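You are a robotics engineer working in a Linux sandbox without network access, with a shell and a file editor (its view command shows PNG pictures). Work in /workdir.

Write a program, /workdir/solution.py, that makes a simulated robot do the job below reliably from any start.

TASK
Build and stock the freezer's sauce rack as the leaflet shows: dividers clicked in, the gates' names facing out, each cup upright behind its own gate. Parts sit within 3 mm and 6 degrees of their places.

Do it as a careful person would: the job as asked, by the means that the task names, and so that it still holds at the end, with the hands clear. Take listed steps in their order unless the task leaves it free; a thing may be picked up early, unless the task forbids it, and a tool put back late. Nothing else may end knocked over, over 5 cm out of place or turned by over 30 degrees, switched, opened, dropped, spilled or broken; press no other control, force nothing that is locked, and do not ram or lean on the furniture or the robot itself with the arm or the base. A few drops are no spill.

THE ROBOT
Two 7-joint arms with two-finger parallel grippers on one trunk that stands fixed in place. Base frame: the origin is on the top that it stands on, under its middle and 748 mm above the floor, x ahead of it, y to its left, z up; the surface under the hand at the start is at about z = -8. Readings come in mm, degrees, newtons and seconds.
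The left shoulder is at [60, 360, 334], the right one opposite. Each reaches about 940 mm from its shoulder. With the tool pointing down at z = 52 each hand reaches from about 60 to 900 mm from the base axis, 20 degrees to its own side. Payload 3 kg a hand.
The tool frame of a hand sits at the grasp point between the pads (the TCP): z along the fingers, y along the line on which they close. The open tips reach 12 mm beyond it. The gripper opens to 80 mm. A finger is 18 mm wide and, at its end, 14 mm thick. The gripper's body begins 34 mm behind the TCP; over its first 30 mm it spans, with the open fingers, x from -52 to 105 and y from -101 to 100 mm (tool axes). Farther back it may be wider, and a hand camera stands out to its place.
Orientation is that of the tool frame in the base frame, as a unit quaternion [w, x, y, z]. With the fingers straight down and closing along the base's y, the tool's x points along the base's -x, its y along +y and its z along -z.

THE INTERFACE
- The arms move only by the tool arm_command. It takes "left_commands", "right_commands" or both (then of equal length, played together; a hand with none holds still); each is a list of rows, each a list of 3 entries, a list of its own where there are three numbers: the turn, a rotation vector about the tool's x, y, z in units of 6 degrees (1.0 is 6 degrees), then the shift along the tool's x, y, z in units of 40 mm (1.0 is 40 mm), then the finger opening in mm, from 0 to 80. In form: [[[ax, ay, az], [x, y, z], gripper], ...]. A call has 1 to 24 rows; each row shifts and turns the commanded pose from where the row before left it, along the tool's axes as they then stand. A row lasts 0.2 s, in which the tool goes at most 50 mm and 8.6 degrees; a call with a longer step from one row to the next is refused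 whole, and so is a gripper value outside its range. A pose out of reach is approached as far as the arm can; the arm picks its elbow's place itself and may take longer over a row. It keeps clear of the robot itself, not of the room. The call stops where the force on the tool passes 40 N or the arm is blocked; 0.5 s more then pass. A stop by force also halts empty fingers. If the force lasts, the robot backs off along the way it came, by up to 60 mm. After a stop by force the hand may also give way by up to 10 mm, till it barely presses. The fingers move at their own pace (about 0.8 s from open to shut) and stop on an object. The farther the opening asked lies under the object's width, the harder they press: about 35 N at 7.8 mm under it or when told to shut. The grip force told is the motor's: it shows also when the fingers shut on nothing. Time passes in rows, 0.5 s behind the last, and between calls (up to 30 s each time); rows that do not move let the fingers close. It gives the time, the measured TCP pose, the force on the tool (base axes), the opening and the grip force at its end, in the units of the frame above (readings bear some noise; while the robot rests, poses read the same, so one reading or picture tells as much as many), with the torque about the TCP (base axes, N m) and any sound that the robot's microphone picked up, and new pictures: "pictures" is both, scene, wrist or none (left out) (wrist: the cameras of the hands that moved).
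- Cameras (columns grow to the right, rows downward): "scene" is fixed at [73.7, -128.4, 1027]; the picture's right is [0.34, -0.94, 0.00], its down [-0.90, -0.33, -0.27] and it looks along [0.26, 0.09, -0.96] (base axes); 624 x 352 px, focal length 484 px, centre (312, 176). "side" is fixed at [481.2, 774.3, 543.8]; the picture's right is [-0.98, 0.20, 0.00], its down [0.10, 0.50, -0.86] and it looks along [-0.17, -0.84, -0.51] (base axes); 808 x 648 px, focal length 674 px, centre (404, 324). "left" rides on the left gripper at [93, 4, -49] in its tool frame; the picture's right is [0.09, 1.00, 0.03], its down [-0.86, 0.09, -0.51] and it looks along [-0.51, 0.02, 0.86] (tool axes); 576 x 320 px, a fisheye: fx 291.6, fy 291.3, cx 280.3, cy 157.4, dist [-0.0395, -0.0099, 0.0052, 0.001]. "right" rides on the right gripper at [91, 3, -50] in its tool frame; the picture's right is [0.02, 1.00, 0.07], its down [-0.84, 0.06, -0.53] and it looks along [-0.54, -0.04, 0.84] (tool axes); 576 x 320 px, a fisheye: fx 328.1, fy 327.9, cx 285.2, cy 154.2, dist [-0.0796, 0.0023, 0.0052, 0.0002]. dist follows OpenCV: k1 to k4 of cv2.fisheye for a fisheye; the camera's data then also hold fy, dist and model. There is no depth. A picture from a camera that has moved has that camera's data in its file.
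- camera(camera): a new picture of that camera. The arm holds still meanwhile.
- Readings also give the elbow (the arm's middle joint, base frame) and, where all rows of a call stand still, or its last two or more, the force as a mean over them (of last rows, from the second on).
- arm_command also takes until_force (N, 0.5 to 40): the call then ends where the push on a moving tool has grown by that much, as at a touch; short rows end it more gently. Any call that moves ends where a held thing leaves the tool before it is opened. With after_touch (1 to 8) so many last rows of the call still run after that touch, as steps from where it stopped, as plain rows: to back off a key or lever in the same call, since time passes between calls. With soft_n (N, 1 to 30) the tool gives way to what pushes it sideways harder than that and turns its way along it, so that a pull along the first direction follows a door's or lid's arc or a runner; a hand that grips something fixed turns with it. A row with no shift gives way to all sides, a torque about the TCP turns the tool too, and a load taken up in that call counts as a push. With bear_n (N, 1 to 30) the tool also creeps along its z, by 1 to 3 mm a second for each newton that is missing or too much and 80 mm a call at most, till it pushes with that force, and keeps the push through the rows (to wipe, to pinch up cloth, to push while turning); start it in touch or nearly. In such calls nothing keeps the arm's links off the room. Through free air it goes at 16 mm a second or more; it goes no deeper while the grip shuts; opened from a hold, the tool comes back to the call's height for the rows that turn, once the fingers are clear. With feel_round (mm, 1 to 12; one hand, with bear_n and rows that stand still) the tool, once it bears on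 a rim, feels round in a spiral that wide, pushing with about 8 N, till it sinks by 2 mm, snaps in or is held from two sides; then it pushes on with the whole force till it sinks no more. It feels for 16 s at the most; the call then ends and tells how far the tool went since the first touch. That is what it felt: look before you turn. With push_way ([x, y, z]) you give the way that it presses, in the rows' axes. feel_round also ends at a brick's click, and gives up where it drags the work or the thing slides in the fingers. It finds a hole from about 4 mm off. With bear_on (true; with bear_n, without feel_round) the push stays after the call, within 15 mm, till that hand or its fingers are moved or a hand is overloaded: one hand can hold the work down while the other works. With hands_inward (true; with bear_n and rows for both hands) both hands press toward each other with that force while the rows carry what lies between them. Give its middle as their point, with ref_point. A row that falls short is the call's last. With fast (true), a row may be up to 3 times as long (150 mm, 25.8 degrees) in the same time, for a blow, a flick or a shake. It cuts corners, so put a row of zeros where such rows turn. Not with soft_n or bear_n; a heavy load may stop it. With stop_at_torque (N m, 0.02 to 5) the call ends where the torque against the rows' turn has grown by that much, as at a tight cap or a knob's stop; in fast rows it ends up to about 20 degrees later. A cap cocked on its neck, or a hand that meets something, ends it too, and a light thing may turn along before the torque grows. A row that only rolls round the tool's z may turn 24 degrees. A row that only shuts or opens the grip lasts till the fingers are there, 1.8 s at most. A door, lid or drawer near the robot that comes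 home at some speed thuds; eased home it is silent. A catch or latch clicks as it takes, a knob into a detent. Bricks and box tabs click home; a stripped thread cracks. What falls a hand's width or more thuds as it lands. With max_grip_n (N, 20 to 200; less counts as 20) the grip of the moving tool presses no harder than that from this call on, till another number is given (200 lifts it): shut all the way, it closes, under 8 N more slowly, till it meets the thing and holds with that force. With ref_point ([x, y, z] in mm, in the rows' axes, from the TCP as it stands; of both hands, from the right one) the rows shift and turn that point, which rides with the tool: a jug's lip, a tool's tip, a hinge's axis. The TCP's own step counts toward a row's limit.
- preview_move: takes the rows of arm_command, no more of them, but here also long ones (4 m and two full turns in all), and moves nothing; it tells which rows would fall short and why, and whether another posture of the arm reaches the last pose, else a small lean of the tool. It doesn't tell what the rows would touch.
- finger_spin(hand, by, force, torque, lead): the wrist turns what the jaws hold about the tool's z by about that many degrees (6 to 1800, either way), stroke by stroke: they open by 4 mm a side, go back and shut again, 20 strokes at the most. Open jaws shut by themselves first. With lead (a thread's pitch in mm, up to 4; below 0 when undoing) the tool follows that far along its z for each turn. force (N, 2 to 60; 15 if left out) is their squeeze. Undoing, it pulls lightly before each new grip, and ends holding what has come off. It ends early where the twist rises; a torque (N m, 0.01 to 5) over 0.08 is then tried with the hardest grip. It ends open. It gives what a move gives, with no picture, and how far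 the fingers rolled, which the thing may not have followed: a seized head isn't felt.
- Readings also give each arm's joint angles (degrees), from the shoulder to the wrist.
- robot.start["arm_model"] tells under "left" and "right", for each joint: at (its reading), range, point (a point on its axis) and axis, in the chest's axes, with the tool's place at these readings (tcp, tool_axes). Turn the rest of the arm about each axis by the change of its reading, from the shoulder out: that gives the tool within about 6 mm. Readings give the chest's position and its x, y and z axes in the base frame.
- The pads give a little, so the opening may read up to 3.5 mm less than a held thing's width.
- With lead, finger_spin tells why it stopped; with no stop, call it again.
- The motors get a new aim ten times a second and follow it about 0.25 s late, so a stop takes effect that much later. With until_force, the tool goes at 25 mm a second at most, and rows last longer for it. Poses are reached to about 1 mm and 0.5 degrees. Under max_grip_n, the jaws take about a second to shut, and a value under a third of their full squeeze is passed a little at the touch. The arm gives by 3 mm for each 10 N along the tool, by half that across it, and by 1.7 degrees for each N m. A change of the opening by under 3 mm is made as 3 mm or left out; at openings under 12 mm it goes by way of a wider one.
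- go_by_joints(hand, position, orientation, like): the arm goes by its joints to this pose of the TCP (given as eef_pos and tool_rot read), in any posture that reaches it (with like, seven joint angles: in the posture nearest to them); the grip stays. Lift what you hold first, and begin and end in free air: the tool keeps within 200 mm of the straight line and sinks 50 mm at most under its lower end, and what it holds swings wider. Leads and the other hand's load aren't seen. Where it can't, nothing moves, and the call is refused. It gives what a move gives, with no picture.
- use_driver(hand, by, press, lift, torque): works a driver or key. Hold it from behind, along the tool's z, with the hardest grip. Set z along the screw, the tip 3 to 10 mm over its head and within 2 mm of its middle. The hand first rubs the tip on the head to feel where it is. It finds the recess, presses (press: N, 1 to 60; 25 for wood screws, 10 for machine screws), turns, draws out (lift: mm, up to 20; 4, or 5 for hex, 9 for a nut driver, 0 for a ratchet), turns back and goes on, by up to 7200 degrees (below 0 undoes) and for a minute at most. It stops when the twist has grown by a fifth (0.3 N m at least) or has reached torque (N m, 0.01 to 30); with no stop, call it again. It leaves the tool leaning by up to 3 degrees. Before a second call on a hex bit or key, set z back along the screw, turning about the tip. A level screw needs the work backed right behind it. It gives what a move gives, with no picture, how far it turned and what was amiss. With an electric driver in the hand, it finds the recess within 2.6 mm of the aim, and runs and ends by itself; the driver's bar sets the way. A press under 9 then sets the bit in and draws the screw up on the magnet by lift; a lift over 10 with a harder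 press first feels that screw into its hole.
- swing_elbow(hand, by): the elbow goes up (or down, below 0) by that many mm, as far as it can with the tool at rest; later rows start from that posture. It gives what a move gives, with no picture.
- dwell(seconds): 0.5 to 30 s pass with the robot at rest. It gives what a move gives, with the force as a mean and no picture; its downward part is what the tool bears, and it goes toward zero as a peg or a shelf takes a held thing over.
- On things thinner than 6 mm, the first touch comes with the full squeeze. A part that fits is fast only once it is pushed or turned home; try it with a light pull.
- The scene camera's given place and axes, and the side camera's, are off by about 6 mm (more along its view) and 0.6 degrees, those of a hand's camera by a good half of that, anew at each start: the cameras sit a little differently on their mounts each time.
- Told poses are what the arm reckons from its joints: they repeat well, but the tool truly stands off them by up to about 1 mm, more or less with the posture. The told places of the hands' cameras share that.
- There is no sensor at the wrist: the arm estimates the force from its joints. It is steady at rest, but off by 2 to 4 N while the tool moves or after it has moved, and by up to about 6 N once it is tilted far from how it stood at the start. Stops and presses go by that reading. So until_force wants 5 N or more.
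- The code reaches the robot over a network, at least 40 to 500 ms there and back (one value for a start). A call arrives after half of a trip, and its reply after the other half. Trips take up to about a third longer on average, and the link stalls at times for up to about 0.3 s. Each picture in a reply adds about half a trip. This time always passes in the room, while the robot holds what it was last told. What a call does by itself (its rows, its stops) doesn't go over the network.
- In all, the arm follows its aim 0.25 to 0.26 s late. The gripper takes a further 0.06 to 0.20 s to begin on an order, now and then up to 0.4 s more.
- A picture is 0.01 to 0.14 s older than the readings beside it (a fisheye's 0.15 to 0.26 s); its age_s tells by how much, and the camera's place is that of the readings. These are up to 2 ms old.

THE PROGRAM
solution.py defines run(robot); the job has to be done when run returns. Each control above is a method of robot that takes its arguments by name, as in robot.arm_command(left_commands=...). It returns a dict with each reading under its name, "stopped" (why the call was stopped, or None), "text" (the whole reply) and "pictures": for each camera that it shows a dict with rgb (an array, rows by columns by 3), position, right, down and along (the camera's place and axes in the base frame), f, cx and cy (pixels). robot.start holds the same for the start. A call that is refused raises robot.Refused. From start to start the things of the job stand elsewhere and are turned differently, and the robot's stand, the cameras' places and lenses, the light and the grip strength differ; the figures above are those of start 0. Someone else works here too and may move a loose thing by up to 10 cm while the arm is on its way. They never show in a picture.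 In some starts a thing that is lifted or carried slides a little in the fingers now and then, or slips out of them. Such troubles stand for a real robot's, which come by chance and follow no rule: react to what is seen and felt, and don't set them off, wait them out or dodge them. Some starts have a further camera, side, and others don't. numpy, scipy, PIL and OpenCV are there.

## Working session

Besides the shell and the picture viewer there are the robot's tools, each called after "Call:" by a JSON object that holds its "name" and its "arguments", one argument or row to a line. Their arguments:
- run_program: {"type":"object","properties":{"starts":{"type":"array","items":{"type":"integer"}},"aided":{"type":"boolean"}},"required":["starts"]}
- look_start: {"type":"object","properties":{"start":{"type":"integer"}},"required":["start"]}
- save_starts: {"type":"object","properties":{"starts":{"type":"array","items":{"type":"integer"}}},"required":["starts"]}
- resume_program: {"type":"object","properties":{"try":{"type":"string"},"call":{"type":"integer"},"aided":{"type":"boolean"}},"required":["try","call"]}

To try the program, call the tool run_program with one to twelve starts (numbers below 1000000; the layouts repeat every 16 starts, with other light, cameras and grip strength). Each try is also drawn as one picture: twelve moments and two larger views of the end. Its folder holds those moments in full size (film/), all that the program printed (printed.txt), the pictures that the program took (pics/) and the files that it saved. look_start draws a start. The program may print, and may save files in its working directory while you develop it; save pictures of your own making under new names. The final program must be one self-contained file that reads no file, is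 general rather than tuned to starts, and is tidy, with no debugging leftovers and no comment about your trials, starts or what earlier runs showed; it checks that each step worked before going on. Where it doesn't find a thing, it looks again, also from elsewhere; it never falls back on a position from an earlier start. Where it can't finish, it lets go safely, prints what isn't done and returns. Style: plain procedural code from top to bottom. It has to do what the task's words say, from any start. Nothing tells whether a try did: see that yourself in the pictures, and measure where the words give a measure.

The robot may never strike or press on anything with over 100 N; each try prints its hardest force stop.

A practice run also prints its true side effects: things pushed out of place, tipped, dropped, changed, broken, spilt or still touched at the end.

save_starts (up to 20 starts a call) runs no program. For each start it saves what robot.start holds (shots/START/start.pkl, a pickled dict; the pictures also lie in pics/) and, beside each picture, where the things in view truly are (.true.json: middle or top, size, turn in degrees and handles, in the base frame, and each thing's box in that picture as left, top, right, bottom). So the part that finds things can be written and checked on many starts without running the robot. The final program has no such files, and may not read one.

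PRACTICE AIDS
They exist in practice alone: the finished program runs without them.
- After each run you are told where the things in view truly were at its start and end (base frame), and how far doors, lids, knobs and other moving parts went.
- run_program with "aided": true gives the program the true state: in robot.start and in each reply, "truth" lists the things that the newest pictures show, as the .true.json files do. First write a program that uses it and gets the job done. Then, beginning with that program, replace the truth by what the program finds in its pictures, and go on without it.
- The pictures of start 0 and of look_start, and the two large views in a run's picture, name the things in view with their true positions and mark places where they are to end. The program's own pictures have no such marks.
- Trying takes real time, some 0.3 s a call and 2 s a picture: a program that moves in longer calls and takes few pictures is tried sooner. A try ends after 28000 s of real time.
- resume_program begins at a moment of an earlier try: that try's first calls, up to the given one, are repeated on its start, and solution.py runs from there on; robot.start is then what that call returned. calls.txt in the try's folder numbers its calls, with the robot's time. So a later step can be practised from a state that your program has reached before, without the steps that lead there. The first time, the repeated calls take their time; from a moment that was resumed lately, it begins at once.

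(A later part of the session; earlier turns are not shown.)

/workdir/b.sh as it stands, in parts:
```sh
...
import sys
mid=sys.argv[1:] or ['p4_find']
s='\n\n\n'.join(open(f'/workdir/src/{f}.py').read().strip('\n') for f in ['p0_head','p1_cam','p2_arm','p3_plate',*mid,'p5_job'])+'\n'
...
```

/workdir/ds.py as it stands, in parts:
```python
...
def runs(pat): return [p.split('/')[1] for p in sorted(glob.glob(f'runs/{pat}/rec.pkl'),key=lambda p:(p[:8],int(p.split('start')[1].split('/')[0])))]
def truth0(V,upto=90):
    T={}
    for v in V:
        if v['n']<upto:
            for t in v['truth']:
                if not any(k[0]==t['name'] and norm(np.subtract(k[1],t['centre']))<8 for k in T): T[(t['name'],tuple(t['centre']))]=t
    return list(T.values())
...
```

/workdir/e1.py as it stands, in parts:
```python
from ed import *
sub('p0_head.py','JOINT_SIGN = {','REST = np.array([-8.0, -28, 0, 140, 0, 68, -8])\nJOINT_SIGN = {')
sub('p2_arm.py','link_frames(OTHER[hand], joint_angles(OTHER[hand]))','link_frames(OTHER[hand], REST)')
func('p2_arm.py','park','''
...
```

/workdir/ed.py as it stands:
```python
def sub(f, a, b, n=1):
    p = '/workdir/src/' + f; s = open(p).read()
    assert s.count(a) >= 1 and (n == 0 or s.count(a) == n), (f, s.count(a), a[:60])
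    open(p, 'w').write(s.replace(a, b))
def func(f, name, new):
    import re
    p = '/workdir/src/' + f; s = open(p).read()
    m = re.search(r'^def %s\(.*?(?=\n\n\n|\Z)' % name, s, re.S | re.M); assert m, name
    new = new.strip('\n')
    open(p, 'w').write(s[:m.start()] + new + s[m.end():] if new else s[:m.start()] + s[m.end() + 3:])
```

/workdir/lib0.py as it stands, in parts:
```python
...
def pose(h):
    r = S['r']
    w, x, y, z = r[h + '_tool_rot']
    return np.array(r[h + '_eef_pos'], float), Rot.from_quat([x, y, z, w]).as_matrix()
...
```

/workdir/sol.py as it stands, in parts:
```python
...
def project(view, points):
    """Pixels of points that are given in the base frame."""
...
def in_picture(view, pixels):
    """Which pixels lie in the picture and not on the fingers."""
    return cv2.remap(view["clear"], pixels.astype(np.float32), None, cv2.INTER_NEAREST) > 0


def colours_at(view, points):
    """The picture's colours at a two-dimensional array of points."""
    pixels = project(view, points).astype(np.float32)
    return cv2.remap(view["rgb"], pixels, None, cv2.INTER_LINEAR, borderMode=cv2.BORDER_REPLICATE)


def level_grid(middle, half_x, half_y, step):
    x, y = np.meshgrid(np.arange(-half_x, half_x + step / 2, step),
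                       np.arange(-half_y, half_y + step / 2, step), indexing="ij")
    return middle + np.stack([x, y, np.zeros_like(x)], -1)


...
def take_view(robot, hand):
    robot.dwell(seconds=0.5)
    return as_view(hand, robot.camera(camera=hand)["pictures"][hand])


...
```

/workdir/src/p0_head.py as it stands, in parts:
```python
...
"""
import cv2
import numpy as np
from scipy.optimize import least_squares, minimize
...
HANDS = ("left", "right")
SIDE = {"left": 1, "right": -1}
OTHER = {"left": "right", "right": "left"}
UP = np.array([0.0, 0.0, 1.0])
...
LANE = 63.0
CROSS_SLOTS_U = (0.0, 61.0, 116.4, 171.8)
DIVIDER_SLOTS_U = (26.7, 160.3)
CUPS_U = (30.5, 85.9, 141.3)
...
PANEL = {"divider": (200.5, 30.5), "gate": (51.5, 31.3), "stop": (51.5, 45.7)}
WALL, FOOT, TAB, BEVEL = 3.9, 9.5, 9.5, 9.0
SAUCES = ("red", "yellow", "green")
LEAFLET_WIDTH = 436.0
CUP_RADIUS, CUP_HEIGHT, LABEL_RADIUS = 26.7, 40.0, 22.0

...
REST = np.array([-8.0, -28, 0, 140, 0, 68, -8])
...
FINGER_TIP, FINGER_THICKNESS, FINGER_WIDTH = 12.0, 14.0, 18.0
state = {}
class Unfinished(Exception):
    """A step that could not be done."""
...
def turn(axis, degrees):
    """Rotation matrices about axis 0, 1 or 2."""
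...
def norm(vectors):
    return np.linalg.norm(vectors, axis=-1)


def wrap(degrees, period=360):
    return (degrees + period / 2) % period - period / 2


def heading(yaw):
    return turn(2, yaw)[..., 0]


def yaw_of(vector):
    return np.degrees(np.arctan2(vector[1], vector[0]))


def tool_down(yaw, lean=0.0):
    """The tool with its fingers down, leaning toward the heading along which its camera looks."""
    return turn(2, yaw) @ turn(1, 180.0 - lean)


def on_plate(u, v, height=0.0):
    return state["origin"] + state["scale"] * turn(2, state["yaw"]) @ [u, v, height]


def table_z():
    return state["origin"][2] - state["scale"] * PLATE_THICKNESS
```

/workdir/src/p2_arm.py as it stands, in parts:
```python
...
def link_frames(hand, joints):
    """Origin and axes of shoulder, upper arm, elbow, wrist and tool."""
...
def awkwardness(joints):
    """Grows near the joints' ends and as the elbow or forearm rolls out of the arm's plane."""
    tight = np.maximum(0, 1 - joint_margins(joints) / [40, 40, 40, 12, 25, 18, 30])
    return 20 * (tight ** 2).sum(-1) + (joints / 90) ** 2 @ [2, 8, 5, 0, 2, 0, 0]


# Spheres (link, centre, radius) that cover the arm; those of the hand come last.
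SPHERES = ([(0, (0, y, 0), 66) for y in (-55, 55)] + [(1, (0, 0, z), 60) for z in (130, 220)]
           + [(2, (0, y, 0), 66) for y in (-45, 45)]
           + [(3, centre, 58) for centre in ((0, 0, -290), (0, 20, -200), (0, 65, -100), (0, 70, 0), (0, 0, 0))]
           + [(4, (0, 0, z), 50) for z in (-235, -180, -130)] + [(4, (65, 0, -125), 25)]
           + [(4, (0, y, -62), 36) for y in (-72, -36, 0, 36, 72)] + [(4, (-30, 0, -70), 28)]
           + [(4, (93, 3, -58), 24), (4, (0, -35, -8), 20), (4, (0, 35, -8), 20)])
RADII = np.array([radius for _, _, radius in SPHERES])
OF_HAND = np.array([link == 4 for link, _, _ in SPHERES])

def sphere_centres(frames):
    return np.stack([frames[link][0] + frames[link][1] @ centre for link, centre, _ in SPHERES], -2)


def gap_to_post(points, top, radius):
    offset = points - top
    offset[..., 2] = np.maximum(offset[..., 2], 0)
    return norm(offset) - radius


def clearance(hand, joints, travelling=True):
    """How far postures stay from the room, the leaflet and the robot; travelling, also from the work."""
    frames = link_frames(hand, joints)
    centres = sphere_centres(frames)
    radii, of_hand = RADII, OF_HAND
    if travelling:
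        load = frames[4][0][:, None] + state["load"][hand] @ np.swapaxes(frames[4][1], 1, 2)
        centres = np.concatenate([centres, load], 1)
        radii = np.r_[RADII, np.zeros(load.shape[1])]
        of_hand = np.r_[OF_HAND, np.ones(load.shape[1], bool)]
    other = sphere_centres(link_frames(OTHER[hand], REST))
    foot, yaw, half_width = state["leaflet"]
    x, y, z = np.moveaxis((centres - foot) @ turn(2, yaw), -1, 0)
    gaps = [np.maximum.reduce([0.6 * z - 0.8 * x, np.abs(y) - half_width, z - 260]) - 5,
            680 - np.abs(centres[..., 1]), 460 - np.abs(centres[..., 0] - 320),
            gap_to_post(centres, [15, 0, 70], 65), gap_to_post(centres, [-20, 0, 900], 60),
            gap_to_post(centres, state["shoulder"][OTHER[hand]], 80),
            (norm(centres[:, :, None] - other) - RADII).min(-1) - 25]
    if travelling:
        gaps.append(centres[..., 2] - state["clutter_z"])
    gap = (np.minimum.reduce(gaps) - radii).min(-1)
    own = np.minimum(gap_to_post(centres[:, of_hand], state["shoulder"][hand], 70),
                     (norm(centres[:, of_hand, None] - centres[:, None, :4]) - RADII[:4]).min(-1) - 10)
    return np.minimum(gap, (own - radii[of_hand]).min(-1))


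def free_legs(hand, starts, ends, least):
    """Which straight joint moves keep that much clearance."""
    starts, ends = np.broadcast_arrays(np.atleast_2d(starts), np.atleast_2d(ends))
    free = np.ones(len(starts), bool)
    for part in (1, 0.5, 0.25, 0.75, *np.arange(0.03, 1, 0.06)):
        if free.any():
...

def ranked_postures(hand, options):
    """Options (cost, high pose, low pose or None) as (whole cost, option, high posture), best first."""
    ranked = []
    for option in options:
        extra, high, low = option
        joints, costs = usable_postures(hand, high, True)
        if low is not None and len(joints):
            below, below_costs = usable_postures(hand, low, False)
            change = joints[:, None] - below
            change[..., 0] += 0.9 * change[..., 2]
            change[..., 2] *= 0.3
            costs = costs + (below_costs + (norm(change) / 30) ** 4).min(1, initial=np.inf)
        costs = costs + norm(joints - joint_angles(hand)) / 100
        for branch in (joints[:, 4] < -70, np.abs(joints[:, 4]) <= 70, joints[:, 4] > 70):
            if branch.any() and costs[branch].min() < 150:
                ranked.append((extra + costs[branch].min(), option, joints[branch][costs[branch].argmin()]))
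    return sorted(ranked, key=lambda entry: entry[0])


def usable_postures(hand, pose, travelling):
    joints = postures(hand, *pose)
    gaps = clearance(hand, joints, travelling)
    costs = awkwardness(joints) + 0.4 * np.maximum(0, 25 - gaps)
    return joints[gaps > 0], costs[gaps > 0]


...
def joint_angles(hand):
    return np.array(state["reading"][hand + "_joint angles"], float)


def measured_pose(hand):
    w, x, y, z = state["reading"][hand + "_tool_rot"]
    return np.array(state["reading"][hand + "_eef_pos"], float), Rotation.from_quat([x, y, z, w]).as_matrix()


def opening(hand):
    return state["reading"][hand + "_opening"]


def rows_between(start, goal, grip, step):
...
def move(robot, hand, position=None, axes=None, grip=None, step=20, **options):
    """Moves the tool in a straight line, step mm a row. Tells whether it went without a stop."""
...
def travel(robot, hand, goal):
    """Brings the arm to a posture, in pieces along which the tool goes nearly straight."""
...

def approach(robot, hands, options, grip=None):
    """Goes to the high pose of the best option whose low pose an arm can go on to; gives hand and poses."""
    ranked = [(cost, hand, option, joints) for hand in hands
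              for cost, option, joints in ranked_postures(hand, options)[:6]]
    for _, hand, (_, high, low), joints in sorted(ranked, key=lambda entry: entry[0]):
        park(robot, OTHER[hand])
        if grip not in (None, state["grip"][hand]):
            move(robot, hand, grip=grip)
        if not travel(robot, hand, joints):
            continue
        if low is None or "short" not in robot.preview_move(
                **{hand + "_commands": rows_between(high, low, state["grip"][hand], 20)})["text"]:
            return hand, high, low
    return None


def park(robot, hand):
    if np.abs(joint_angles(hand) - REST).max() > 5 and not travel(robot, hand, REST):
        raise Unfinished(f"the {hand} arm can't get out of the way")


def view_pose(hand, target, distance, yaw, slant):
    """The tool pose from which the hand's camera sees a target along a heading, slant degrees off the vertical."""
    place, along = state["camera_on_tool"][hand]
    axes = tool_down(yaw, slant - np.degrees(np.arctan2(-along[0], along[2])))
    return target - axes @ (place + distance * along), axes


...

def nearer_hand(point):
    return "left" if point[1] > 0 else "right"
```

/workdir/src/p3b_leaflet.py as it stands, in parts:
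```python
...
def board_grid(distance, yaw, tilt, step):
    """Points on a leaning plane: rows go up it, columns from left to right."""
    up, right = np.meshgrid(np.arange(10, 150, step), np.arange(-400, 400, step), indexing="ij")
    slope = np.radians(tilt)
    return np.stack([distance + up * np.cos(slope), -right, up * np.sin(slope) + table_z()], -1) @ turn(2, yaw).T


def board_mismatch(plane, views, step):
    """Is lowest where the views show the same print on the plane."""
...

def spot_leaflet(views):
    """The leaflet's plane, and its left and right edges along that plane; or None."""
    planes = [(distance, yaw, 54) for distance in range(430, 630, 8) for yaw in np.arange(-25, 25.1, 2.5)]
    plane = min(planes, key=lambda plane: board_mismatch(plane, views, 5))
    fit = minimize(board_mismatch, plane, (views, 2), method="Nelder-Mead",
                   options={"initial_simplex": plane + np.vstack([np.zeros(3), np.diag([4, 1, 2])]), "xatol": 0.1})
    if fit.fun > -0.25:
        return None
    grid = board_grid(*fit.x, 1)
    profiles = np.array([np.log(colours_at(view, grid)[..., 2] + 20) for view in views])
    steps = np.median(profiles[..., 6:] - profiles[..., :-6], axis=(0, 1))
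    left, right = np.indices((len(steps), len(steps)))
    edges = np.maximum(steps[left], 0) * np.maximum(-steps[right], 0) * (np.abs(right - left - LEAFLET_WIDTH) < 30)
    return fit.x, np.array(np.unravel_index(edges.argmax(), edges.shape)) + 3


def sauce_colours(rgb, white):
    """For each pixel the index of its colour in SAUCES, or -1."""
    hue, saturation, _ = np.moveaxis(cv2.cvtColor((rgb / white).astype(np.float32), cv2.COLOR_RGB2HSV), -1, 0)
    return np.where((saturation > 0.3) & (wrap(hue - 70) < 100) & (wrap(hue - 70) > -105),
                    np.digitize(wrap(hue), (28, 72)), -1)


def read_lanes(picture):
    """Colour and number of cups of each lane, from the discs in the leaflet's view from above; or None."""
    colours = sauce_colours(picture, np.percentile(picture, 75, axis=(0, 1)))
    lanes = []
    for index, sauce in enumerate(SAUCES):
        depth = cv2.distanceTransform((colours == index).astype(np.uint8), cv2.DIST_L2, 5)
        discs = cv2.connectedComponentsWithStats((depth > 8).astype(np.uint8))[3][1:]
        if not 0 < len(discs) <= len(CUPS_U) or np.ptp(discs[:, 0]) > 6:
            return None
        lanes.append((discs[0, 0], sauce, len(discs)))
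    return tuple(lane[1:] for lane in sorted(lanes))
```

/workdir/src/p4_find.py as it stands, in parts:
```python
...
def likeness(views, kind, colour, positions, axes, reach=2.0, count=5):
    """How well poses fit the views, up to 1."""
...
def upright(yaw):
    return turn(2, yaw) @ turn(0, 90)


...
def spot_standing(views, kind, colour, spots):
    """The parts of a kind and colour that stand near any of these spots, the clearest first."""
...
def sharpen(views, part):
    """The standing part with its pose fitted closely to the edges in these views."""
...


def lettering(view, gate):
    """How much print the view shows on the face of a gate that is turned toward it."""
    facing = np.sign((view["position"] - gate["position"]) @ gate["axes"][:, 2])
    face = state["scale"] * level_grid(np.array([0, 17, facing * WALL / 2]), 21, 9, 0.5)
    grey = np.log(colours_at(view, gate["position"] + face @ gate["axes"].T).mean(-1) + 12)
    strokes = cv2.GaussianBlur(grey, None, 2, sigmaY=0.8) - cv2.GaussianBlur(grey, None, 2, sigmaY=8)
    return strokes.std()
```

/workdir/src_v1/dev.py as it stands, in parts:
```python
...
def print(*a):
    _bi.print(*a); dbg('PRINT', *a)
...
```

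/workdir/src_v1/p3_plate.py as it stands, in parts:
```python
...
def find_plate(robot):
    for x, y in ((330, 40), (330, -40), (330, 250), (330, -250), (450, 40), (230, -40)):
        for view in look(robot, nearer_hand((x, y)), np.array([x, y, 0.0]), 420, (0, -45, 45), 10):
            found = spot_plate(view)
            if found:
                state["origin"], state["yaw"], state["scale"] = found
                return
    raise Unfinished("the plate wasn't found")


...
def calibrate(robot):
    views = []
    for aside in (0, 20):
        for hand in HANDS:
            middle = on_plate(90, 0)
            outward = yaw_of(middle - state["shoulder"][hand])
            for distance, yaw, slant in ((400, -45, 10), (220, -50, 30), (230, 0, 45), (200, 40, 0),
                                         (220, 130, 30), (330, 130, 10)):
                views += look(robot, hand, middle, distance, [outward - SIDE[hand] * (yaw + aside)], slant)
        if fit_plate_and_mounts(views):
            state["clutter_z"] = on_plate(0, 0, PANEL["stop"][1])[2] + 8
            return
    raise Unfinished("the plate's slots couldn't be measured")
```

View /workdir/v/a.png

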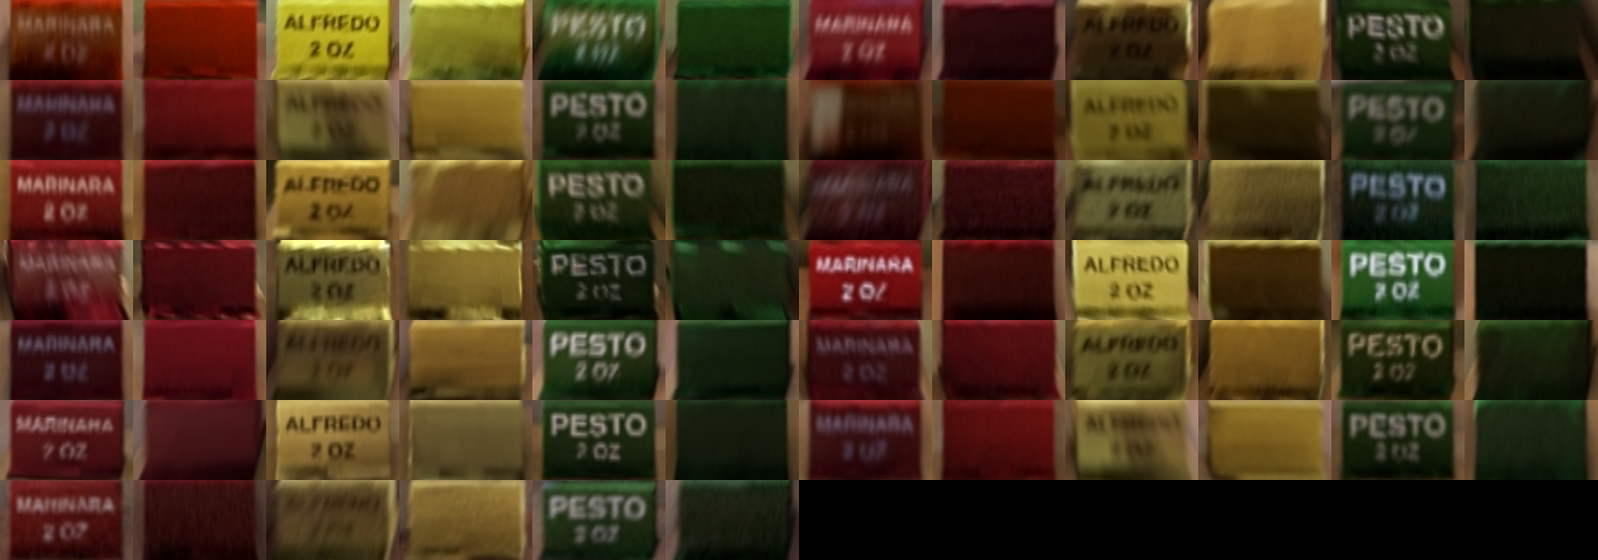

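```bash
cd /workdir; cat > e2.py <<'E'
from ed import *
sub('p0_head.py','LEAFLET_WIDTH = 436.0\n','DIVIDER_PITCH = 44.0\n')
func('p2_arm.py','clearance','''
def clearance(hand, joints, travelling=True):
    """How far postures stay from the room, the leaflet and the robot; travelling, also from the work."""
    frames = link_frames(hand, joints)
    centres = sphere_centres(frames)
    radii, outer = RADII, OUTER
    if travelling:
        load = frames[4][0][:, None] + state["load"][hand] @ np.swapaxes(frames[4][1], 1, 2)
        centres = np.concatenate([centres, load], 1)
        radii = np.r_[RADII, np.zeros(load.shape[1])]
        outer = np.r_[OUTER, np.ones(load.shape[1], bool)]
    other = sphere_centres(link_frames(OTHER[hand], REST))
    gaps = [gap_to_leaflet(centres) - 5, 680 - np.abs(centres[..., 1]), centres[..., 0] + 140,
            gap_to_post(centres, [15, 0, 80], 65), gap_to_post(centres, [-30, 0, 900], 40),
            gap_to_post(centres, state["shoulder"][OTHER[hand]], 80),
            (norm(centres[:, :, None] - other) - RADII).min(-1) - 25]
    if travelling:
        gaps.append(centres[..., 2] - state["clutter_z"])
    gap = (np.minimum.reduce(gaps) - radii).min(-1)
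    own = np.minimum(gap_to_post(centres[:, outer], state["shoulder"][hand], 70),
                     (norm(centres[:, outer, None] - centres[:, None, :4]) - RADII[:4]).min(-1) - 10)
    return np.minimum(gap, (own - radii[outer]).min(-1))


def gap_to_leaflet(points):
    """The distance to the leaflet or to the wall behind it."""
    foot, yaw, slope, width = state["leaflet"]
    x, y, z = np.moveaxis((points - foot) @ turn(2, yaw), -1, 0)
    before = np.maximum(z * np.cos(slope) - x * np.sin(slope), z - 0.72 * width * np.sin(slope))
    return np.minimum(np.hypot(np.maximum(before, 0), np.maximum(np.abs(y) - width / 2, 0)), 220 - x)
''')
sub('p2_arm.py','OF_HAND = np.array([link == 4 for link, _, _ in SPHERES])','OUTER = np.array([link == 4 or link == 3 and centre[2] == 0 for link, centre, _ in SPHERES])')
sub('p2_arm.py','cover the arm; those of the hand come last.','cover the arm; the outer ones are those of wrist and hand.')
func('p2_arm.py','ranked_postures','''
def ranked_ways(options):
    """Options (cost, hand, high pose, low pose or None) with the arm's cost and a posture added, best first."""
    ways = []
    for extra, hand, high, low in options:
        joints, costs = usable_postures(hand, high, True)
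        if low is not None and len(joints):
            below, below_costs = usable_postures(hand, low, False)
            change = joints[:, None] - below
            change[..., 0] += 0.9 * change[..., 2]
            change[..., 2] *= 0.3
            costs = costs + (below_costs + (norm(change) / 30) ** 4).min(1, initial=np.inf)
        costs = costs + norm(joints - joint_angles(hand)) / 100
        for branch in (joints[:, 4] < -70, np.abs(joints[:, 4]) <= 70, joints[:, 4] > 70):
            if branch.any() and costs[branch].min() < 150:
                ways.append((extra + costs[branch].min(), hand, high, low, joints[branch][costs[branch].argmin()]))
    return sorted(ways, key=lambda way: way[0])
''')
func('p2_arm.py','approach','''
def approach(robot, ways, grip=None):
    """Goes to the high pose of the first way whose low pose the arm can go on to; gives its hand and poses."""
    tried = []
    for _, hand, high, low, joints in ways:
        if tried.count(hand) == 5:
            continue
        tried.append(hand)
        park(robot, OTHER[hand])
        if grip not in (None, state["grip"][hand]):
            move(robot, hand, grip=grip)
        if not travel(robot, hand, joints):
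            continue
        if low is None or "short" not in robot.preview_move(
                **{hand + "_commands": rows_between(high, low, state["grip"][hand], 20)})["text"]:
            return hand, high, low
    return None
''')
func('p2_arm.py','look','''
def look(robot, hands, target, distance, yaw, slant):
    """A list with a view of the target along about this heading; an empty one where no hand gets there."""
    options = [(back / 8 + steeper + abs(aside) / 2, hand,
                view_pose(hand, target, distance + back, yaw + aside, slant - steeper), None)
               for hand in hands for aside in (0, -25, 25) for back in (0, 50, 100) for steeper in (0, 8)]
    chosen = approach(robot, ranked_ways(options), None if state["held"] else 80)
    return [take_view(robot, chosen[0])] if chosen else []
''')
sub('p2_arm.py','(joints / 90) ** 2 @ [2, 8, 5, 0, 2, 0, 0]','(joints / 90) ** 2 @ [2, 8, 5, 0, 4, 0, 0]')
sub('p3_plate.py','look(robot, nearer_hand((x, y)), np.array([x, y, 0.0]), 420, (0, -45, 45), 10)','look(robot, HANDS, np.array([x, y, 0.0]), 420, 0, 10)')
sub('p3_plate.py','look(robot, hand, middle, distance, [outward - SIDE[hand] * (yaw + aside)], slant)','look(robot, [hand], middle, distance, outward - SIDE[hand] * (yaw + aside), slant)')
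func('p2_arm.py','nearer_hand','')
sub('p3b_leaflet.py',' + table_z()]',']')
func('p3b_leaflet.py','spot_leaflet','''
def spot_leaflet(views):
    """The leaflet's plane and the columns of its left and right edges on that plane; or None."""
    planes = [(distance, yaw, 60) for distance in range(420, 640, 8) for yaw in np.arange(-30, 30.1, 2.5)]
    plane = min(planes, key=lambda plane: board_mismatch(plane, views, 5))
    fit = minimize(board_mismatch, plane, (views, 2), method="Nelder-Mead",
                   options={"initial_simplex": plane + np.vstack([np.zeros(3), np.diag([4, 1, 2])]), "xatol": 0.1})
    if fit.fun > -0.25:
        return None
    blues = np.array([np.log(colours_at(view, board_grid(*fit.x, 1))[..., 2] + 20) for view in views])
    steps = np.median(blues[..., 6:] - blues[..., :-6], axis=1).mean(0)
    left, right = np.indices((len(steps), len(steps)))
    edges = np.maximum(steps[left], 0) * np.maximum(-steps[right], 0) * (np.abs(right - left - 425) < 55)
    left, right = np.unravel_index(edges.argmax(), edges.shape)
    return fit.x, left + 3, right + 3
''')
func('p3b_leaflet.py','sauce_colours','')
func('p3b_leaflet.py','read_lanes','''
def read_lanes(picture):
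    """Sauce and number of cups of each lane, from the discs in the leaflet's plan; or None."""
    balanced = (picture / np.percentile(picture, 75, axis=(0, 1))).astype(np.float32)
    hue, saturation, _ = np.moveaxis(cv2.cvtColor(balanced, cv2.COLOR_RGB2HSV), -1, 0)
    lanes = []
    for sauce, (least, most) in zip(SAUCES, ((-35, 28), (28, 72), (72, 170))):
        coloured = (saturation > 0.3) & (wrap(hue) > least) & (wrap(hue) < most)
        depth = cv2.distanceTransform(cv2.medianBlur(coloured.astype(np.uint8), 3), cv2.DIST_L2, 5)
        discs = cv2.connectedComponentsWithStats((depth > max(6, 0.75 * depth.max())).astype(np.uint8))[3][1:]
        if not len(discs) or np.ptp(discs[:, 0]) > 6:
            return None
        lanes.append((discs[0, 0], sauce, 1 + round(np.ptp(discs[:, 1]) / 27)))
    return [lane[1:] for lane in sorted(lanes)] if max(lane[2] for lane in lanes) <= len(CUPS_U) else None


def read_leaflet(robot):
    """Finds the leaflet, and reads the lanes from it till two views agree."""
    for aside in (0, 120, -120):
        views = []
        for hand, y, yaw in (("left", 140, -5), ("left", 20, -10), ("right", -110, 10)):
            views += look(robot, [hand], np.array([520.0, y + aside, 60]), 430, yaw, 22)
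        found = len(views) > 1 and spot_leaflet(views)
        if not found:
            continue
        (distance, yaw, tilt), left, right = found
        state["leaflet"] = (turn(2, yaw) @ [distance, 400 - (left + right) / 2, 0], yaw, np.radians(tilt), right - left)
        plan = board_grid(distance, yaw, tilt, 1)[:, right - (right - left) // 3:right]
        readings = []
        for turned, far in ((0, 280), (20, 280), (-20, 260), (0, 220)):
            for view in look(robot, ["right"], plan.mean((0, 1)), far, yaw + turned, 32):
                lanes = read_lanes(colours_at(view, plan))
                if lanes and lanes in readings:
                    return lanes
                readings.append(lanes)
    raise Unfinished("the leaflet couldn't be read")
''')
sub('p3b_leaflet.py','np.arange(10, 150, step)','np.arange(0, 140, step)')
func('p4_find.py','lettering','''
def name_evidence(views, gate):
    """Above 0 where the views show print on the gate's face toward its z, or none on the other; else below."""
    evidence = 0
    for view in views:
        sight = view["position"] - gate["position"]
        facing = sight @ gate["axes"][:, 2] / norm(sight)
        face = level_grid(np.array([0, 17, np.sign(facing) * WALL / 2]), 21, 9, 0.5)
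        face = gate["position"] + state["scale"] * face @ gate["axes"].T
        if abs(facing) > 0.22 and in_picture(view, project(view, face)).all():
            grey = np.log(colours_at(view, face).mean(-1) + 12)
            strokes = cv2.GaussianBlur(grey, None, 2, sigmaY=0.8) - cv2.GaussianBlur(grey, None, 2, sigmaY=8)
            evidence += facing * np.log(strokes.std() / 0.045)
    return evidence


def face_by_name(robot, views, gate):
    """Turns the gate's axes so that z comes out of the face with the name."""
    outward = yaw_of(gate["axes"][:, 2] * np.sign(gate["axes"][0, 2]))
    for turned in (0, 180, 30, -30):
        if abs(name_evidence(views, gate)) > 0.6:
            break
        views = views + look(robot, HANDS, gate["position"] + 15 * UP, 190, outward + turned, 35)
    if name_evidence(views, gate) < 0:
        gate["axes"] = gate["axes"] @ turn(1, 180)


def table_spots(middle, half, step):
    """Spots round a point that are clear of the leaflet and the arms' feet."""
    spots = level_grid(np.r_[middle[:2], 0], half, half, step).reshape(-1, 3)
    feet = np.minimum(*[gap_to_post(spots, state["shoulder"][hand], 90) for hand in HANDS])
    return spots[(gap_to_leaflet(spots) > 0) & (feet > 0)]


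def survey(robot, wanted, aside):
    """The likeliest parts, as many of each (kind, colour) as wanted, from views over the whole table."""
    found = {sort: [] for sort in wanted}
    for hand in HANDS:
        views = []
        for x, y, yaw, slant in ((260, 280, 0, 0), (440, 280, 0, 25), (380, 330, 60, 25), (380, 260, -60, 20)):
            views += look(robot, [hand], np.array([x, SIDE[hand] * (y + aside), 0.0]), 420,
                          SIDE[hand] * (yaw + aside / 4), slant)
        spots = table_spots((370, SIDE[hand] * 310), 310, 2.5)
        for kind, colour in wanted:
            found[kind, colour] += spot_standing(views, kind, colour, spots[::2] if kind == "cup" else spots)
    return [part for sort, count in wanted.items() for part in clearest(found[sort])[:count]]


def clearest(parts):
    return sorted(parts, key=lambda part: -part["score"])


def look_round(robot, middle, wall_yaw):
    """Close views of things that stand like a wall along this yaw: from both sides and from above."""
    across = wrap(wall_yaw + 90, 180)
    hands = ["left" if middle[1] > 0 else "right"]
    return (look(robot, hands, middle, 230, across, 32) + look(robot, hands, middle, 260, wrap(across, 90), 0)
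            + look(robot, HANDS, middle, 230, across + 180, 25))


def measure_dividers(robot, rough):
    """The row of dividers in their holder that the first of the rough ones belongs to."""
    best = rough[0]
    near = [part["position"] for part in rough if norm(part["position"] - best["position"]) < 150]
    views = look_round(robot, np.mean(near, 0) + 20 * UP, yaw_of(best["axes"][:, 0]))
    best = sharpen(views, best)
    row = state["scale"] * DIVIDER_PITCH * np.arange(-3, 4)[:, None]
    scores = likeness(views, "divider", "white", best["position"] + row * best["axes"][:, 2], np.array([best["axes"]] * 7))
    first = np.convolve(scores, np.ones(4), "valid").argmax()
    if scores[first:first + 4].min() < 0.25:
        return []
    row = row[first:first + 4]
    fits = [sharpen(views, dict(best, position=best["position"] + offset * best["axes"][:, 2])) for offset in row]
    axes = Rotation.from_matrix([fit["axes"] for fit in fits]).mean().as_matrix()
    origin = np.median([fit["position"] for fit in fits] - row * axes[:, 2], axis=0)
    return [dict(best, position=origin + offset * axes[:, 2], axes=axes) for offset in row]


def measure_short_parts(robot, rough, wanted):
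    """The gates and back stops in their holder."""
    places = np.array([part["position"] for part in rough])
    middle = places[np.argsort(norm(places - np.median(places, 0)))[:-1]]
    middle = (middle.min(0) + middle.max(0)) / 2
    views = look_round(robot, middle + 20 * UP, yaw_of(clearest(rough)[0]["axes"][:, 0]))
    parts = [sharpen(views, part) for (kind, colour), count in wanted.items() if kind in ("gate", "stop")
             for part in spot_standing(views, kind, colour, table_spots(middle, 150, 1.5))[:count] if part["score"] > 0.6]
    for part in parts:
        if part["kind"] == "gate":
            face_by_name(robot, views, part)
    return parts


def find_parts(robot, seats):
    wanted = Counter((seat["kind"], seat["colour"]) for seat in seats)
    for aside in (0, 90, -90):
        rough = survey(robot, wanted, aside)
        parts = [part for part in rough if part["kind"] == "cup" and part["score"] > 0.5]
        parts += measure_short_parts(robot, [part for part in rough if part["kind"] in ("gate", "stop")], wanted)
        parts += measure_dividers(robot, [part for part in rough if part["kind"] == "divider"])
        if len(parts) == len(seats):
            return parts
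    raise Unfinished("not all parts were found")
''')
sub('p0_head.py','import cv2\n','from collections import Counter\n\nimport cv2\n')
E
python3 e2.py; cat > src/p5_job.py <<'E'
# ---------------------------------------------------------------- grips

PANEL_OPENING = 18
PANEL_DEPTH = 19.0  # how far below a part's top the fingers reach
CUP_DEPTH = 7.5
SYMMETRY = {"gate": (0,), "stop": (0, 180), "divider": (0, 180), "cup": range(0, 360, 15)}


def body_points(part):
    """Points that cover a part."""
    if part["kind"] == "cup":
        points = [radius * heading(yaw) - depth * UP for yaw in range(0, 360, 15) for radius, depth in
                  ((10, 0), (19, 0), (CUP_RADIUS, 0), (CUP_RADIUS, 6), (24.5, 14), (23.5, 26), (22, CUP_HEIGHT))]
    else:
        length, height = PANEL[part["kind"]]
        points = [(x, y, z) for x in np.linspace(-length / 2, length / 2, round(length / 5))
                  for y in np.linspace(-TAB, height, 6) for z in (-WALL / 2, WALL / 2)]
    return part["position"] + state["scale"] * np.array(points) @ part["axes"].T


def hand_gap(pose, grip, points):
    """The least distance from points to the hand: to its fingers, its body and its cameras."""
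    local = (points - pose[0]) @ pose[1]
    local[:, 1] = np.abs(local[:, 1])
    boxes = np.array([[(-9, grip / 2, -12), (9, grip / 2 + FINGER_THICKNESS, FINGER_TIP)],
                      [(-11, grip / 2, -34), (11, grip / 2 + 26, -8)],
                      [(-22, 0, -120), (22, 102, -34)], [(-52, 0, -120), (108, 25, -34)]])
    return norm(np.maximum(0, np.maximum(boxes[:, 0] - local[:, None], local[:, None] - boxes[:, 1]))).min()


def holding_poses(part, depth, leans):
    """Tool poses that hold a standing part, with the fingers' lowest edge that far below its top."""
    cup = part["kind"] == "cup"
    top = part["position"] + (0 if cup else state["scale"] * PANEL[part["kind"]][1]) * UP
    poses = []
    for spin in SYMMETRY["cup" if cup else "stop"]:
        for lean in leans:
            axes = tool_down(yaw_of(part["axes"][:, 0]) + spin, lean)
            reach = np.abs(axes[2]) @ [FINGER_WIDTH / 2, 0, FINGER_TIP]
            poses.append((top + (reach - depth) * UP - axes[:, 2] * [1, 1, 0] * max(0, reach - depth), axes))
    return poses


def carried_pose(part, hold, goal, spin):
    """The tool's pose once it has brought the part to the goal, spun about the vertical."""
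    rotation = turn(2, spin) @ goal["axes"] @ part["axes"].T
    return goal["position"] + rotation @ (hold[0] - part["position"]), rotation @ hold[1]


def reach_options(hands, part, place, poses, grip):
    """Options for those poses round the part at a place that leave room to the other parts."""
    others = [body_points(other) for other in state["parts"]
              if other is not part and norm(other["position"] - place["position"]) < 250]
    lift = (state["clutter_z"] + 12 - body_points(dict(place, kind=part["kind"]))[:, 2].min()) * UP
    options = []
    for position, axes in poses:
        gaps = np.array([hand_gap((position, axes), grip, points) for points in others])
        if (gaps > 1).all():
            cost = np.degrees(np.arccos(min(1, -axes[2, 2]))) + 0.5 * (np.maximum(0, 8 - gaps) ** 2).sum()
            options += [(cost, hand, (position + lift, axes), (position, axes)) for hand in hands]
    return options


def open_width(part, room):
    return 2 * room + state["scale"] * (2 * CUP_RADIUS if part["kind"] == "cup" else WALL)


def placing_ways(hand, part, hold, goal):
    poses = [carried_pose(part, hold, goal, spin) for spin in SYMMETRY[part["kind"]]]
    return ranked_ways(reach_options([hand], part, goal, poses, open_width(part, 3)))


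def picking_ways(part, poses, goal):
    """Ways to take the part in a grip with which it can also be set down at the goal, best first."""
    picks = ranked_ways(reach_options(HANDS, part, part, poses, open_width(part, 7)))
    ways = []
    for hand in HANDS:
        for cost, _, high, low, joints in [way for way in picks if way[1] == hand][:6]:
            onward = placing_ways(hand, part, low, goal)
            if onward:
                ways.append((cost + onward[0][0], hand, high, low, joints))
    return sorted(ways, key=lambda way: way[0])


# ---------------------------------------------------------------- picking up

def still_held():
    """Whether the fingers still have the part; where they haven't, the hand counts as empty from now on."""
    if state["held"]:
        hand, part, _ = state["held"]
        if not -min(6, 0.7 * open_width(part, 0)) < opening(hand) - open_width(part, 0) < 2:
            count_empty(hand)
    return bool(state["held"])


def count_empty(hand):
    state["held"], state["load"][hand] = None, np.zeros((0, 3))


def cup_near(views, cup, position):
    """The cup as these views show it within a few mm of a position, or None."""
    seen = spot_standing(views, "cup", cup["colour"], level_grid(position, 6, 6, 2).reshape(-1, 3))[0]
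    return sharpen(views, seen) if seen["score"] > 0.45 and norm(seen["position"] - position) < 7 else None


def home_in_on_cup(robot, hand, cup, hold):
    """Comes down over the cup, making sure on the way that it is still there; gives the pose to hold it, or None."""
    views = []
    for height in (state["aim"][hand][0][2], hold[0][2] + 22):
        move(robot, hand, np.r_[hold[0][:2], height])
        views.append(take_view(robot, hand))
        seen = cup_near(views[-1:], cup, cup["position"])
        if not seen:
            return None
    position = sharpen(views, seen)["position"]
    hold = (hold[0] + position - cup["position"], hold[1])
    cup["position"] = position
    return hold


def pick_up(robot, part, hand, above, hold):
    """Takes the part that the hand stands over, and lifts it. Tells whether the hand has it."""
    if part["kind"] == "cup":
        hold = home_in_on_cup(robot, hand, part, hold)
    else:
        move(robot, hand, hold[0] + 25 * UP)
    if hold and move(robot, hand, hold[0], step=4, until_force=9):
        move(robot, hand, grip=0, max_grip_n=20 if part["kind"] == "cup" else 200)
        state["held"] = (hand, part, hold)
        if still_held():
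            points = (body_points(part) - hold[0]) @ hold[1]
            state["load"][hand] = points[(points @ (np.indices((2, 2, 2)).reshape(3, 8) - 0.5)).argmax(0)]
            move(robot, hand, hold[0] + 15 * UP, step=4)
        else:
            move(robot, hand, grip=open_width(part, 7))
    rise(robot, hand, above[0][2])
    return still_held()


def rise(robot, hand, height):
    position = state["aim"][hand][0]
    if position[2] < height:
        move(robot, hand, np.r_[position[:2], height], step=15)


# ---------------------------------------------------------------- setting down

def lower_till_touch(robot, hand, spot, clear_z):
    """Goes over the spot at clear_z and down to it; gives the height at which the held part bears."""
    rise(robot, hand, clear_z)
    if still_held():
        move(robot, hand, np.r_[spot[:2], clear_z])
    if still_held():
        move(robot, hand, spot, step=3, until_force=8)
    return measured_pose(hand)[0][2]


def feel_into_slots(robot, hand, home, yaw, tries):
    """Lowers the held part at its place, then at places round it, till its tabs sink into the slots."""
    tab = state["scale"] * TAB
    first = lower_till_touch(robot, hand, home, home[2] + tab + PANEL_DEPTH)
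    if first < home[2] + tab / 2:
        return still_held()
    # The part may have slid in the fingers, so the height of the top is felt beside the slots.
    inward = np.sign((on_plate(90, 0) - home) @ heading(yaw + 90)) * heading(yaw + 90)
    top = lower_till_touch(robot, hand, home + 5 * inward, first + tab + 4)
    offsets = [(along, across, 0) for along in np.arange(-6, 6.1, 2) for across in (0, -1.4, 1.4, -2.8, 2.8)]
    for offset in sorted(offsets, key=lambda offset: np.hypot(offset[0], 2 * offset[1]))[:tries]:
        if lower_till_touch(robot, hand, home + turn(2, yaw) @ offset, top + 5) < top - tab / 2 or not still_held():
            return still_held()
    return False


def press_home(robot, hand, click):
    """Presses the held part down; where it is to click, ever harder till it does."""
    bearing = measured_pose(hand)[0]
    for push in (7, 9.5, 11.5) if click else (4,):
        move(robot, hand, bearing - push * UP, step=1.5)
        if "snap" in state["heard"]:
            break
    move(robot, hand, measured_pose(hand)[0] - UP, step=3)
    return not click or "snap" in state["heard"]


def feel_cup_down(robot, hand, home):
    """Lowers the held cup; where it bears early, on a neighbour's rim or a wall, a little beside its place."""
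    height = lower_till_touch(robot, hand, home - UP, home[2] + CUP_HEIGHT + 8)
    for yaw in (0, 180, 90, 270):
        if height < home[2] + 3 or not still_held():
            break
        height = lower_till_touch(robot, hand, home - UP + 1.5 * heading(state["yaw"] + yaw), height + 4)
    return still_held() and height < home[2] + CUP_DEPTH


def set_down(robot, goal, tries, click=False):
    """Brings the held part to the goal and, once it sits there, lets go. Tells whether that went well."""
    hand, part, hold = state["held"]
    chosen = approach(robot, placing_ways(hand, part, hold, goal))
    if not (still_held() and chosen):
        return False
    _, above, home = chosen
    state["heard"] = ""
    if part["kind"] == "cup":
        sits = feel_cup_down(robot, hand, home[0])
    else:
        sits = (feel_into_slots(robot, hand, home[0], yaw_of(goal["axes"][:, 0]), tries)
                and press_home(robot, hand, click))
    if sits:
        move(robot, hand, grip=max(12, open_width(part, 2.5)))
        count_empty(hand)
        part.update(goal)
    rise(robot, hand, above[0][2])
    return sits


# ---------------------------------------------------------------- the job

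def plan_seats(lanes):
    """Where the parts go on the plate, in the leaflet's order."""
    lanes = [(sauce, count, v * LANE) for (sauce, count), v in zip(lanes, (1, 0, -1))]
    seats = [("divider", "white", np.mean(DIVIDER_SLOTS_U), v * LANE) for v in (-1.5, -0.5, 0.5, 1.5)]
    seats += [("gate", sauce, 0, v) for sauce, _, v in lanes]
    seats += [("stop", "black", CROSS_SLOTS_U[count], v) for _, count, v in lanes]
    seats += [("cup", sauce, u, v) for sauce, count, v in sorted(lanes, key=lambda lane: lane[1]) for u in CUPS_U[:count]]
    return [dict(kind=kind, colour=colour, u=u, v=v, part=None) for kind, colour, u, v in seats]


def seat_pose(seat):
    if seat["kind"] == "cup":
        return dict(position=on_plate(seat["u"], seat["v"], CUP_HEIGHT), axes=turn(2, state["yaw"]))
    return dict(position=on_plate(seat["u"], seat["v"]), axes=upright(state["yaw"] - 90 * (seat["kind"] != "divider")))


def name_of(part):
    return f"{part['colour']} {part['kind']}"


def find_again(robot, part, near):
    """Looks for a part that isn't where it was: round a point, round its old place, then farther off."""
    others = [other for other in state["parts"] if other is not part and other["kind"] == part["kind"]]
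    for middle in (near, part["position"], *(near + 150 * heading(np.arange(0, 360, 90)))):
        middle = np.r_[middle[:2], table_z() + 20]
        views = [view for yaw, slant in ((0, 0), (-60, 22), (60, 22)) for view in look(robot, HANDS, middle, 330, yaw, slant)]
        for seen in spot_standing(views, part["kind"], part["colour"], table_spots(middle, 160, 1.5)):
            if seen["score"] > 0.55 and all(norm(other["position"] - seen["position"]) > 25 for other in others):
                part.update(sharpen(views, seen))
                if part["kind"] == "gate":
                    face_by_name(robot, [], part)
                return
    raise Unfinished(f"a {name_of(part)} was lost")


def bring_cup_nearer(robot, cup):
    """Takes a cup that stands too close to an arm's foot with a leaning hand, to where another cup has stood."""
    poses = holding_poses(cup, 16, (-20, -27, -34, -41))
    for goal in state["vacated"]:
        if all(norm(part["position"] - goal["position"]) > 62 for part in state["parts"]):
            chosen = approach(robot, picking_ways(cup, poses, goal), open_width(cup, 7))
            if chosen:
                return pick_up(robot, cup, *chosen) and set_down(robot, goal, 0)
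    raise Unfinished(f"a {name_of(cup)} is out of reach")


def fill_seat(robot, seat, seats):
    """One try to bring a part to the seat. Tells whether a part was in reach."""
    loose = [part for part in state["parts"]
             if name_of(part) == name_of(seat) and not any(other["part"] is part for other in seats)]
    for part in sorted(loose, key=lambda part: norm(part["position"] - seat_pose(seat)["position"])):
        poses = (holding_poses(part, CUP_DEPTH, (0, -10)) if part["kind"] == "cup"
                 else holding_poses(part, PANEL_DEPTH, (0, -10, -20, 8)))
        chosen = approach(robot, picking_ways(part, poses, seat_pose(seat)), open_width(part, 7))
        if not chosen:
            continue
        hand = chosen[0]
        pick_up(robot, part, *chosen)
        for tries in (9, 25):
            if state["held"] and set_down(robot, seat_pose(seat), tries, part["kind"] == "divider"):
                seat["part"] = part
                take_view(robot, hand)
                return True
            if state["held"]:
                follow_plate(robot, [hand], seats)
        if still_held() and not set_down(robot, dict(part), 25) and state["held"]:
            raise Unfinished(f"a {name_of(part)} can't be set down")
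        find_again(robot, part, measured_pose(hand)[0])
        return True
    return False


def follow_plate(robot, hands, seats):
    return look(robot, hands, on_plate(90, 0, 20), 300, state["yaw"], 0)


def fill_seats(robot, seats, kind):
    stage = [seat for seat in seats if seat["kind"] == kind]
    for _ in range(len(stage) + 8):
        empty = [seat for seat in stage if not seat["part"]]
        if not empty:
            follow_plate(robot, HANDS, seats)
            look(robot, HANDS, on_plate(50, 0, 20), 260, state["yaw"], 35)
            return
        if not any(fill_seat(robot, seat, seats) for seat in empty):
            if kind != "cup":
                raise Unfinished(f"a {kind} is out of reach")
            cup = next(part for part in state["parts"] if not any(seat["part"] is part for seat in seats))
            if not bring_cup_nearer(robot, cup):
                find_again(robot, cup, cup["position"])
    raise Unfinished(f"the {kind}s don't go into place")


def begin(robot):
    start = robot.start
    state.clear()
    state.update(reading=start, heard="", held=None, clutter_z=80.0, leaflet=(np.array([450.0, 0, 0]), 0.0, 1.05, 450),
                 mount={}, aim={}, grip={}, load={}, shoulder={}, camera_on_tool={})
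    for hand in HANDS:
        position, axes = state["aim"][hand] = measured_pose(hand)
        picture = start["pictures"][hand]
        state["camera_on_tool"][hand] = ((picture["position"] - position) @ axes, picture["along"] @ axes)
        state["shoulder"][hand] = np.add(start["chest position"], start["arm_model"][hand]["point"][0])
        state["mount"][hand], state["grip"][hand] = np.zeros(6), 80
        count_empty(hand)
    for hand in HANDS:
        position = state["aim"][hand][0]
        move(robot, hand, np.array([min(position[0], 540), position[1], 380]), step=40)
    park(robot, "right")


def do_job(robot):
    begin(robot)
    seats = plan_seats(read_leaflet(robot))
    find_plate(robot)
    calibrate(robot)
    state["parts"] = find_parts(robot, seats)
    state["found"] = [dict(part) for part in state["parts"]]
    state["vacated"] = [dict(position=part["position"], axes=part["axes"]) for part in state["parts"] if part["kind"] == "cup"]
    for kind in ("divider", "gate", "stop", "cup"):
        fill_seats(robot, seats, kind)
    for hand in HANDS:
        park(robot, hand)


def run(robot):
    try:
        do_job(robot)
    except Unfinished as reason:
        print("Not done:", reason, robot.n)
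E
sed -i "s/or \['p4_find'\]/or ['p3b_leaflet','p4_find']/; /^for f in p0_head/d" b.sh; ./b.sh
cat > t2.py <<'E'
from ds import *
import json,time,sys
# offline reach test on recorded layouts
for r in runs('010*')+['009_start0','009_start5']:
    V=load(r);T=truth0(V);S=[v for v in V if 'survey' in v['where']];L=[v for v in V if 'leaflet' in v['where']]+([S[1],S[5]] if len(S)>2 else S)
    (d,yaw,tilt),a,b=spot_leaflet(L);state['leaflet']=(turn(2,yaw)@[d,400-(a+b)/2,0],yaw,np.radians(tilt),b-a)
    state['reading']={h+'_joint angles':REST for h in HANDS};state['load']={h:np.zeros((0,3)) for h in HANDS}
    P=state['parts']=[]
    for t in T:
        k=t['name'].split()[-1]
        if k=='deck':continue
        P.append(dict(kind=k,colour=t['name'].split()[0],position=np.array([*t['centre'][:2],table_z()+state['scale']*(40 if k=='cup' else 13.3)]),axes=np.eye(3) if k=='cup' else upright(t['yaw']-90*(k=='divider'))))
    seats=plan_seats([('red',3),('yellow',1),('green',2)]);print(r[9:],'w',b-a,end=': ');t0=time.time()
    for s in seats:
        loose=[p for p in P if name_of(p)==name_of(s) and not any(o['part'] is p for o in seats)]
        if not loose: continue
        p=min(loose,key=lambda p:norm(p['position']-seat_pose(s)['position']))
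        poses=holding_poses(p,CUP_DEPTH,(0,-10)) if p['kind']=='cup' else holding_poses(p,PANEL_DEPTH,(0,-10,-20,8))
        W=picking_ways(p,poses,seat_pose(s));tag=''
        if not W and p['kind']=='cup':
            W=picking_ways(p,holding_poses(p,16,(-20,-27,-34,-41)),dict(position=np.array([330,-520,p['position'][2]]),axes=np.eye(3)));tag='SHIFT'
        if W:
            c,h,hi,lo,q=W[0];print(f"{tag}{p['kind'][0]}{h[0].upper()}{c:.0f}"+(f"/{np.degrees(np.arccos(-lo[1][2,2])):.0f}" if lo[1][2,2]>-.999 else '')+(f"!q5={q[4]:.0f}{p['position'][:2]}" if abs(q[4])>90 else ''),end=' ')
        else: print('NONE',p['kind'],p['position'][:2],end=' ')
        s['part']=p;p.update(seat_pose(s))
    print('t',round(time.time()-t0))
E
python3 t2.py
```

```text
1 w 438: dR9 dR11 dR12 dR18 gR9 gR5 NONE gate [ 531. -109.] sL6 sR4 sR4 cL44 cL29 cL48 cL35 cL43 cL51 t 11
2 w 400: dR10 dR12 dR25 dL52!q5=-142[267. 379.] gR6 gR13 gR5 sR16 sR5 sR4 cL45 cL30 cL43 cR30 cL51 cL45 t 14
3 w 396: dL7 dL7 dL6 dR10 gR5 gR17 gR54 sR8 sL15 sR15 cL46 cL37 cR92!q5=-141[ 256. -468.] cL51/10 cL77/10 cR79!q5=138[ 193. -529.] t 11
4 w 445: dR9 dR10 dR14 dR33 NONE gate [ 511. -137.] gR5 gR5 sR5 sR7 sR4 cR38 cL33 cL50 cR28 cL41 cR55/10 t 13
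6 w 444: dR9 dR10 dR14 dR31 gR5 gR4 gR5 sR6 sR5 sR4 cL42 cL30 cL53 cL28 cR39 cL41 t 14
7 w 427: dR18 dR9 dR10 dR10 gR9 gR14 gL14 sR12 sR4 sR4 cR81!q5=-142[ 284. -458.] cL62/10 cL62 cL33 cL52 cR131/10!q5=150[ 150. -478.] t 11
8 w 452: dR8 dR9 dR10 dR16 gR5 gR7 gL13 sR5 sR7 sR5 cR40 cL34 cL79/10 cL37 cL68 cR76!q5=-143[ 283. -469.] t 11
9 w 411: dR9 dR10 dL16 dL10 gR15 gR8 gR22 sR5 sR4 sR4 SHIFTcR134/41 cL28 cL40 cL28 cL41 cL61/10 t 12
12 w 407: dR9 dR12 dR13 dR22 gR6 gR12 gR10 sR5 sR4 sR4 cL44 cL32 cL46 cL30 NONE cup [ 185. -329.] cL55 t 12
13 w 455: dR9 dR9 dR12 dR21 gR6 gR5 NONE gate [ 510. -180.] sR5 sR4 sR4 cL65/10 cL31 NONE cup [ 178. -307.] cL36 cR36 cR36 t 12
0 w 437: dR4 dR8 dR8 dR10 gR34/10 gR5 gR10 NONE stop [ 502. -182.] sR4 sR5 cL42 cL29 cL67/10 cR28 cL44 cR53/10 t 14
5 w 447: dR8 dL8 dL6 dL6 gR6 gR25 gR37 sR29/8 sR10 sR12 cL51 cL57/10 cR78!q5=-143[ 306. -446.] cL30 cL47 cR135/10!q5=158[ 175. -453.] t 12
```

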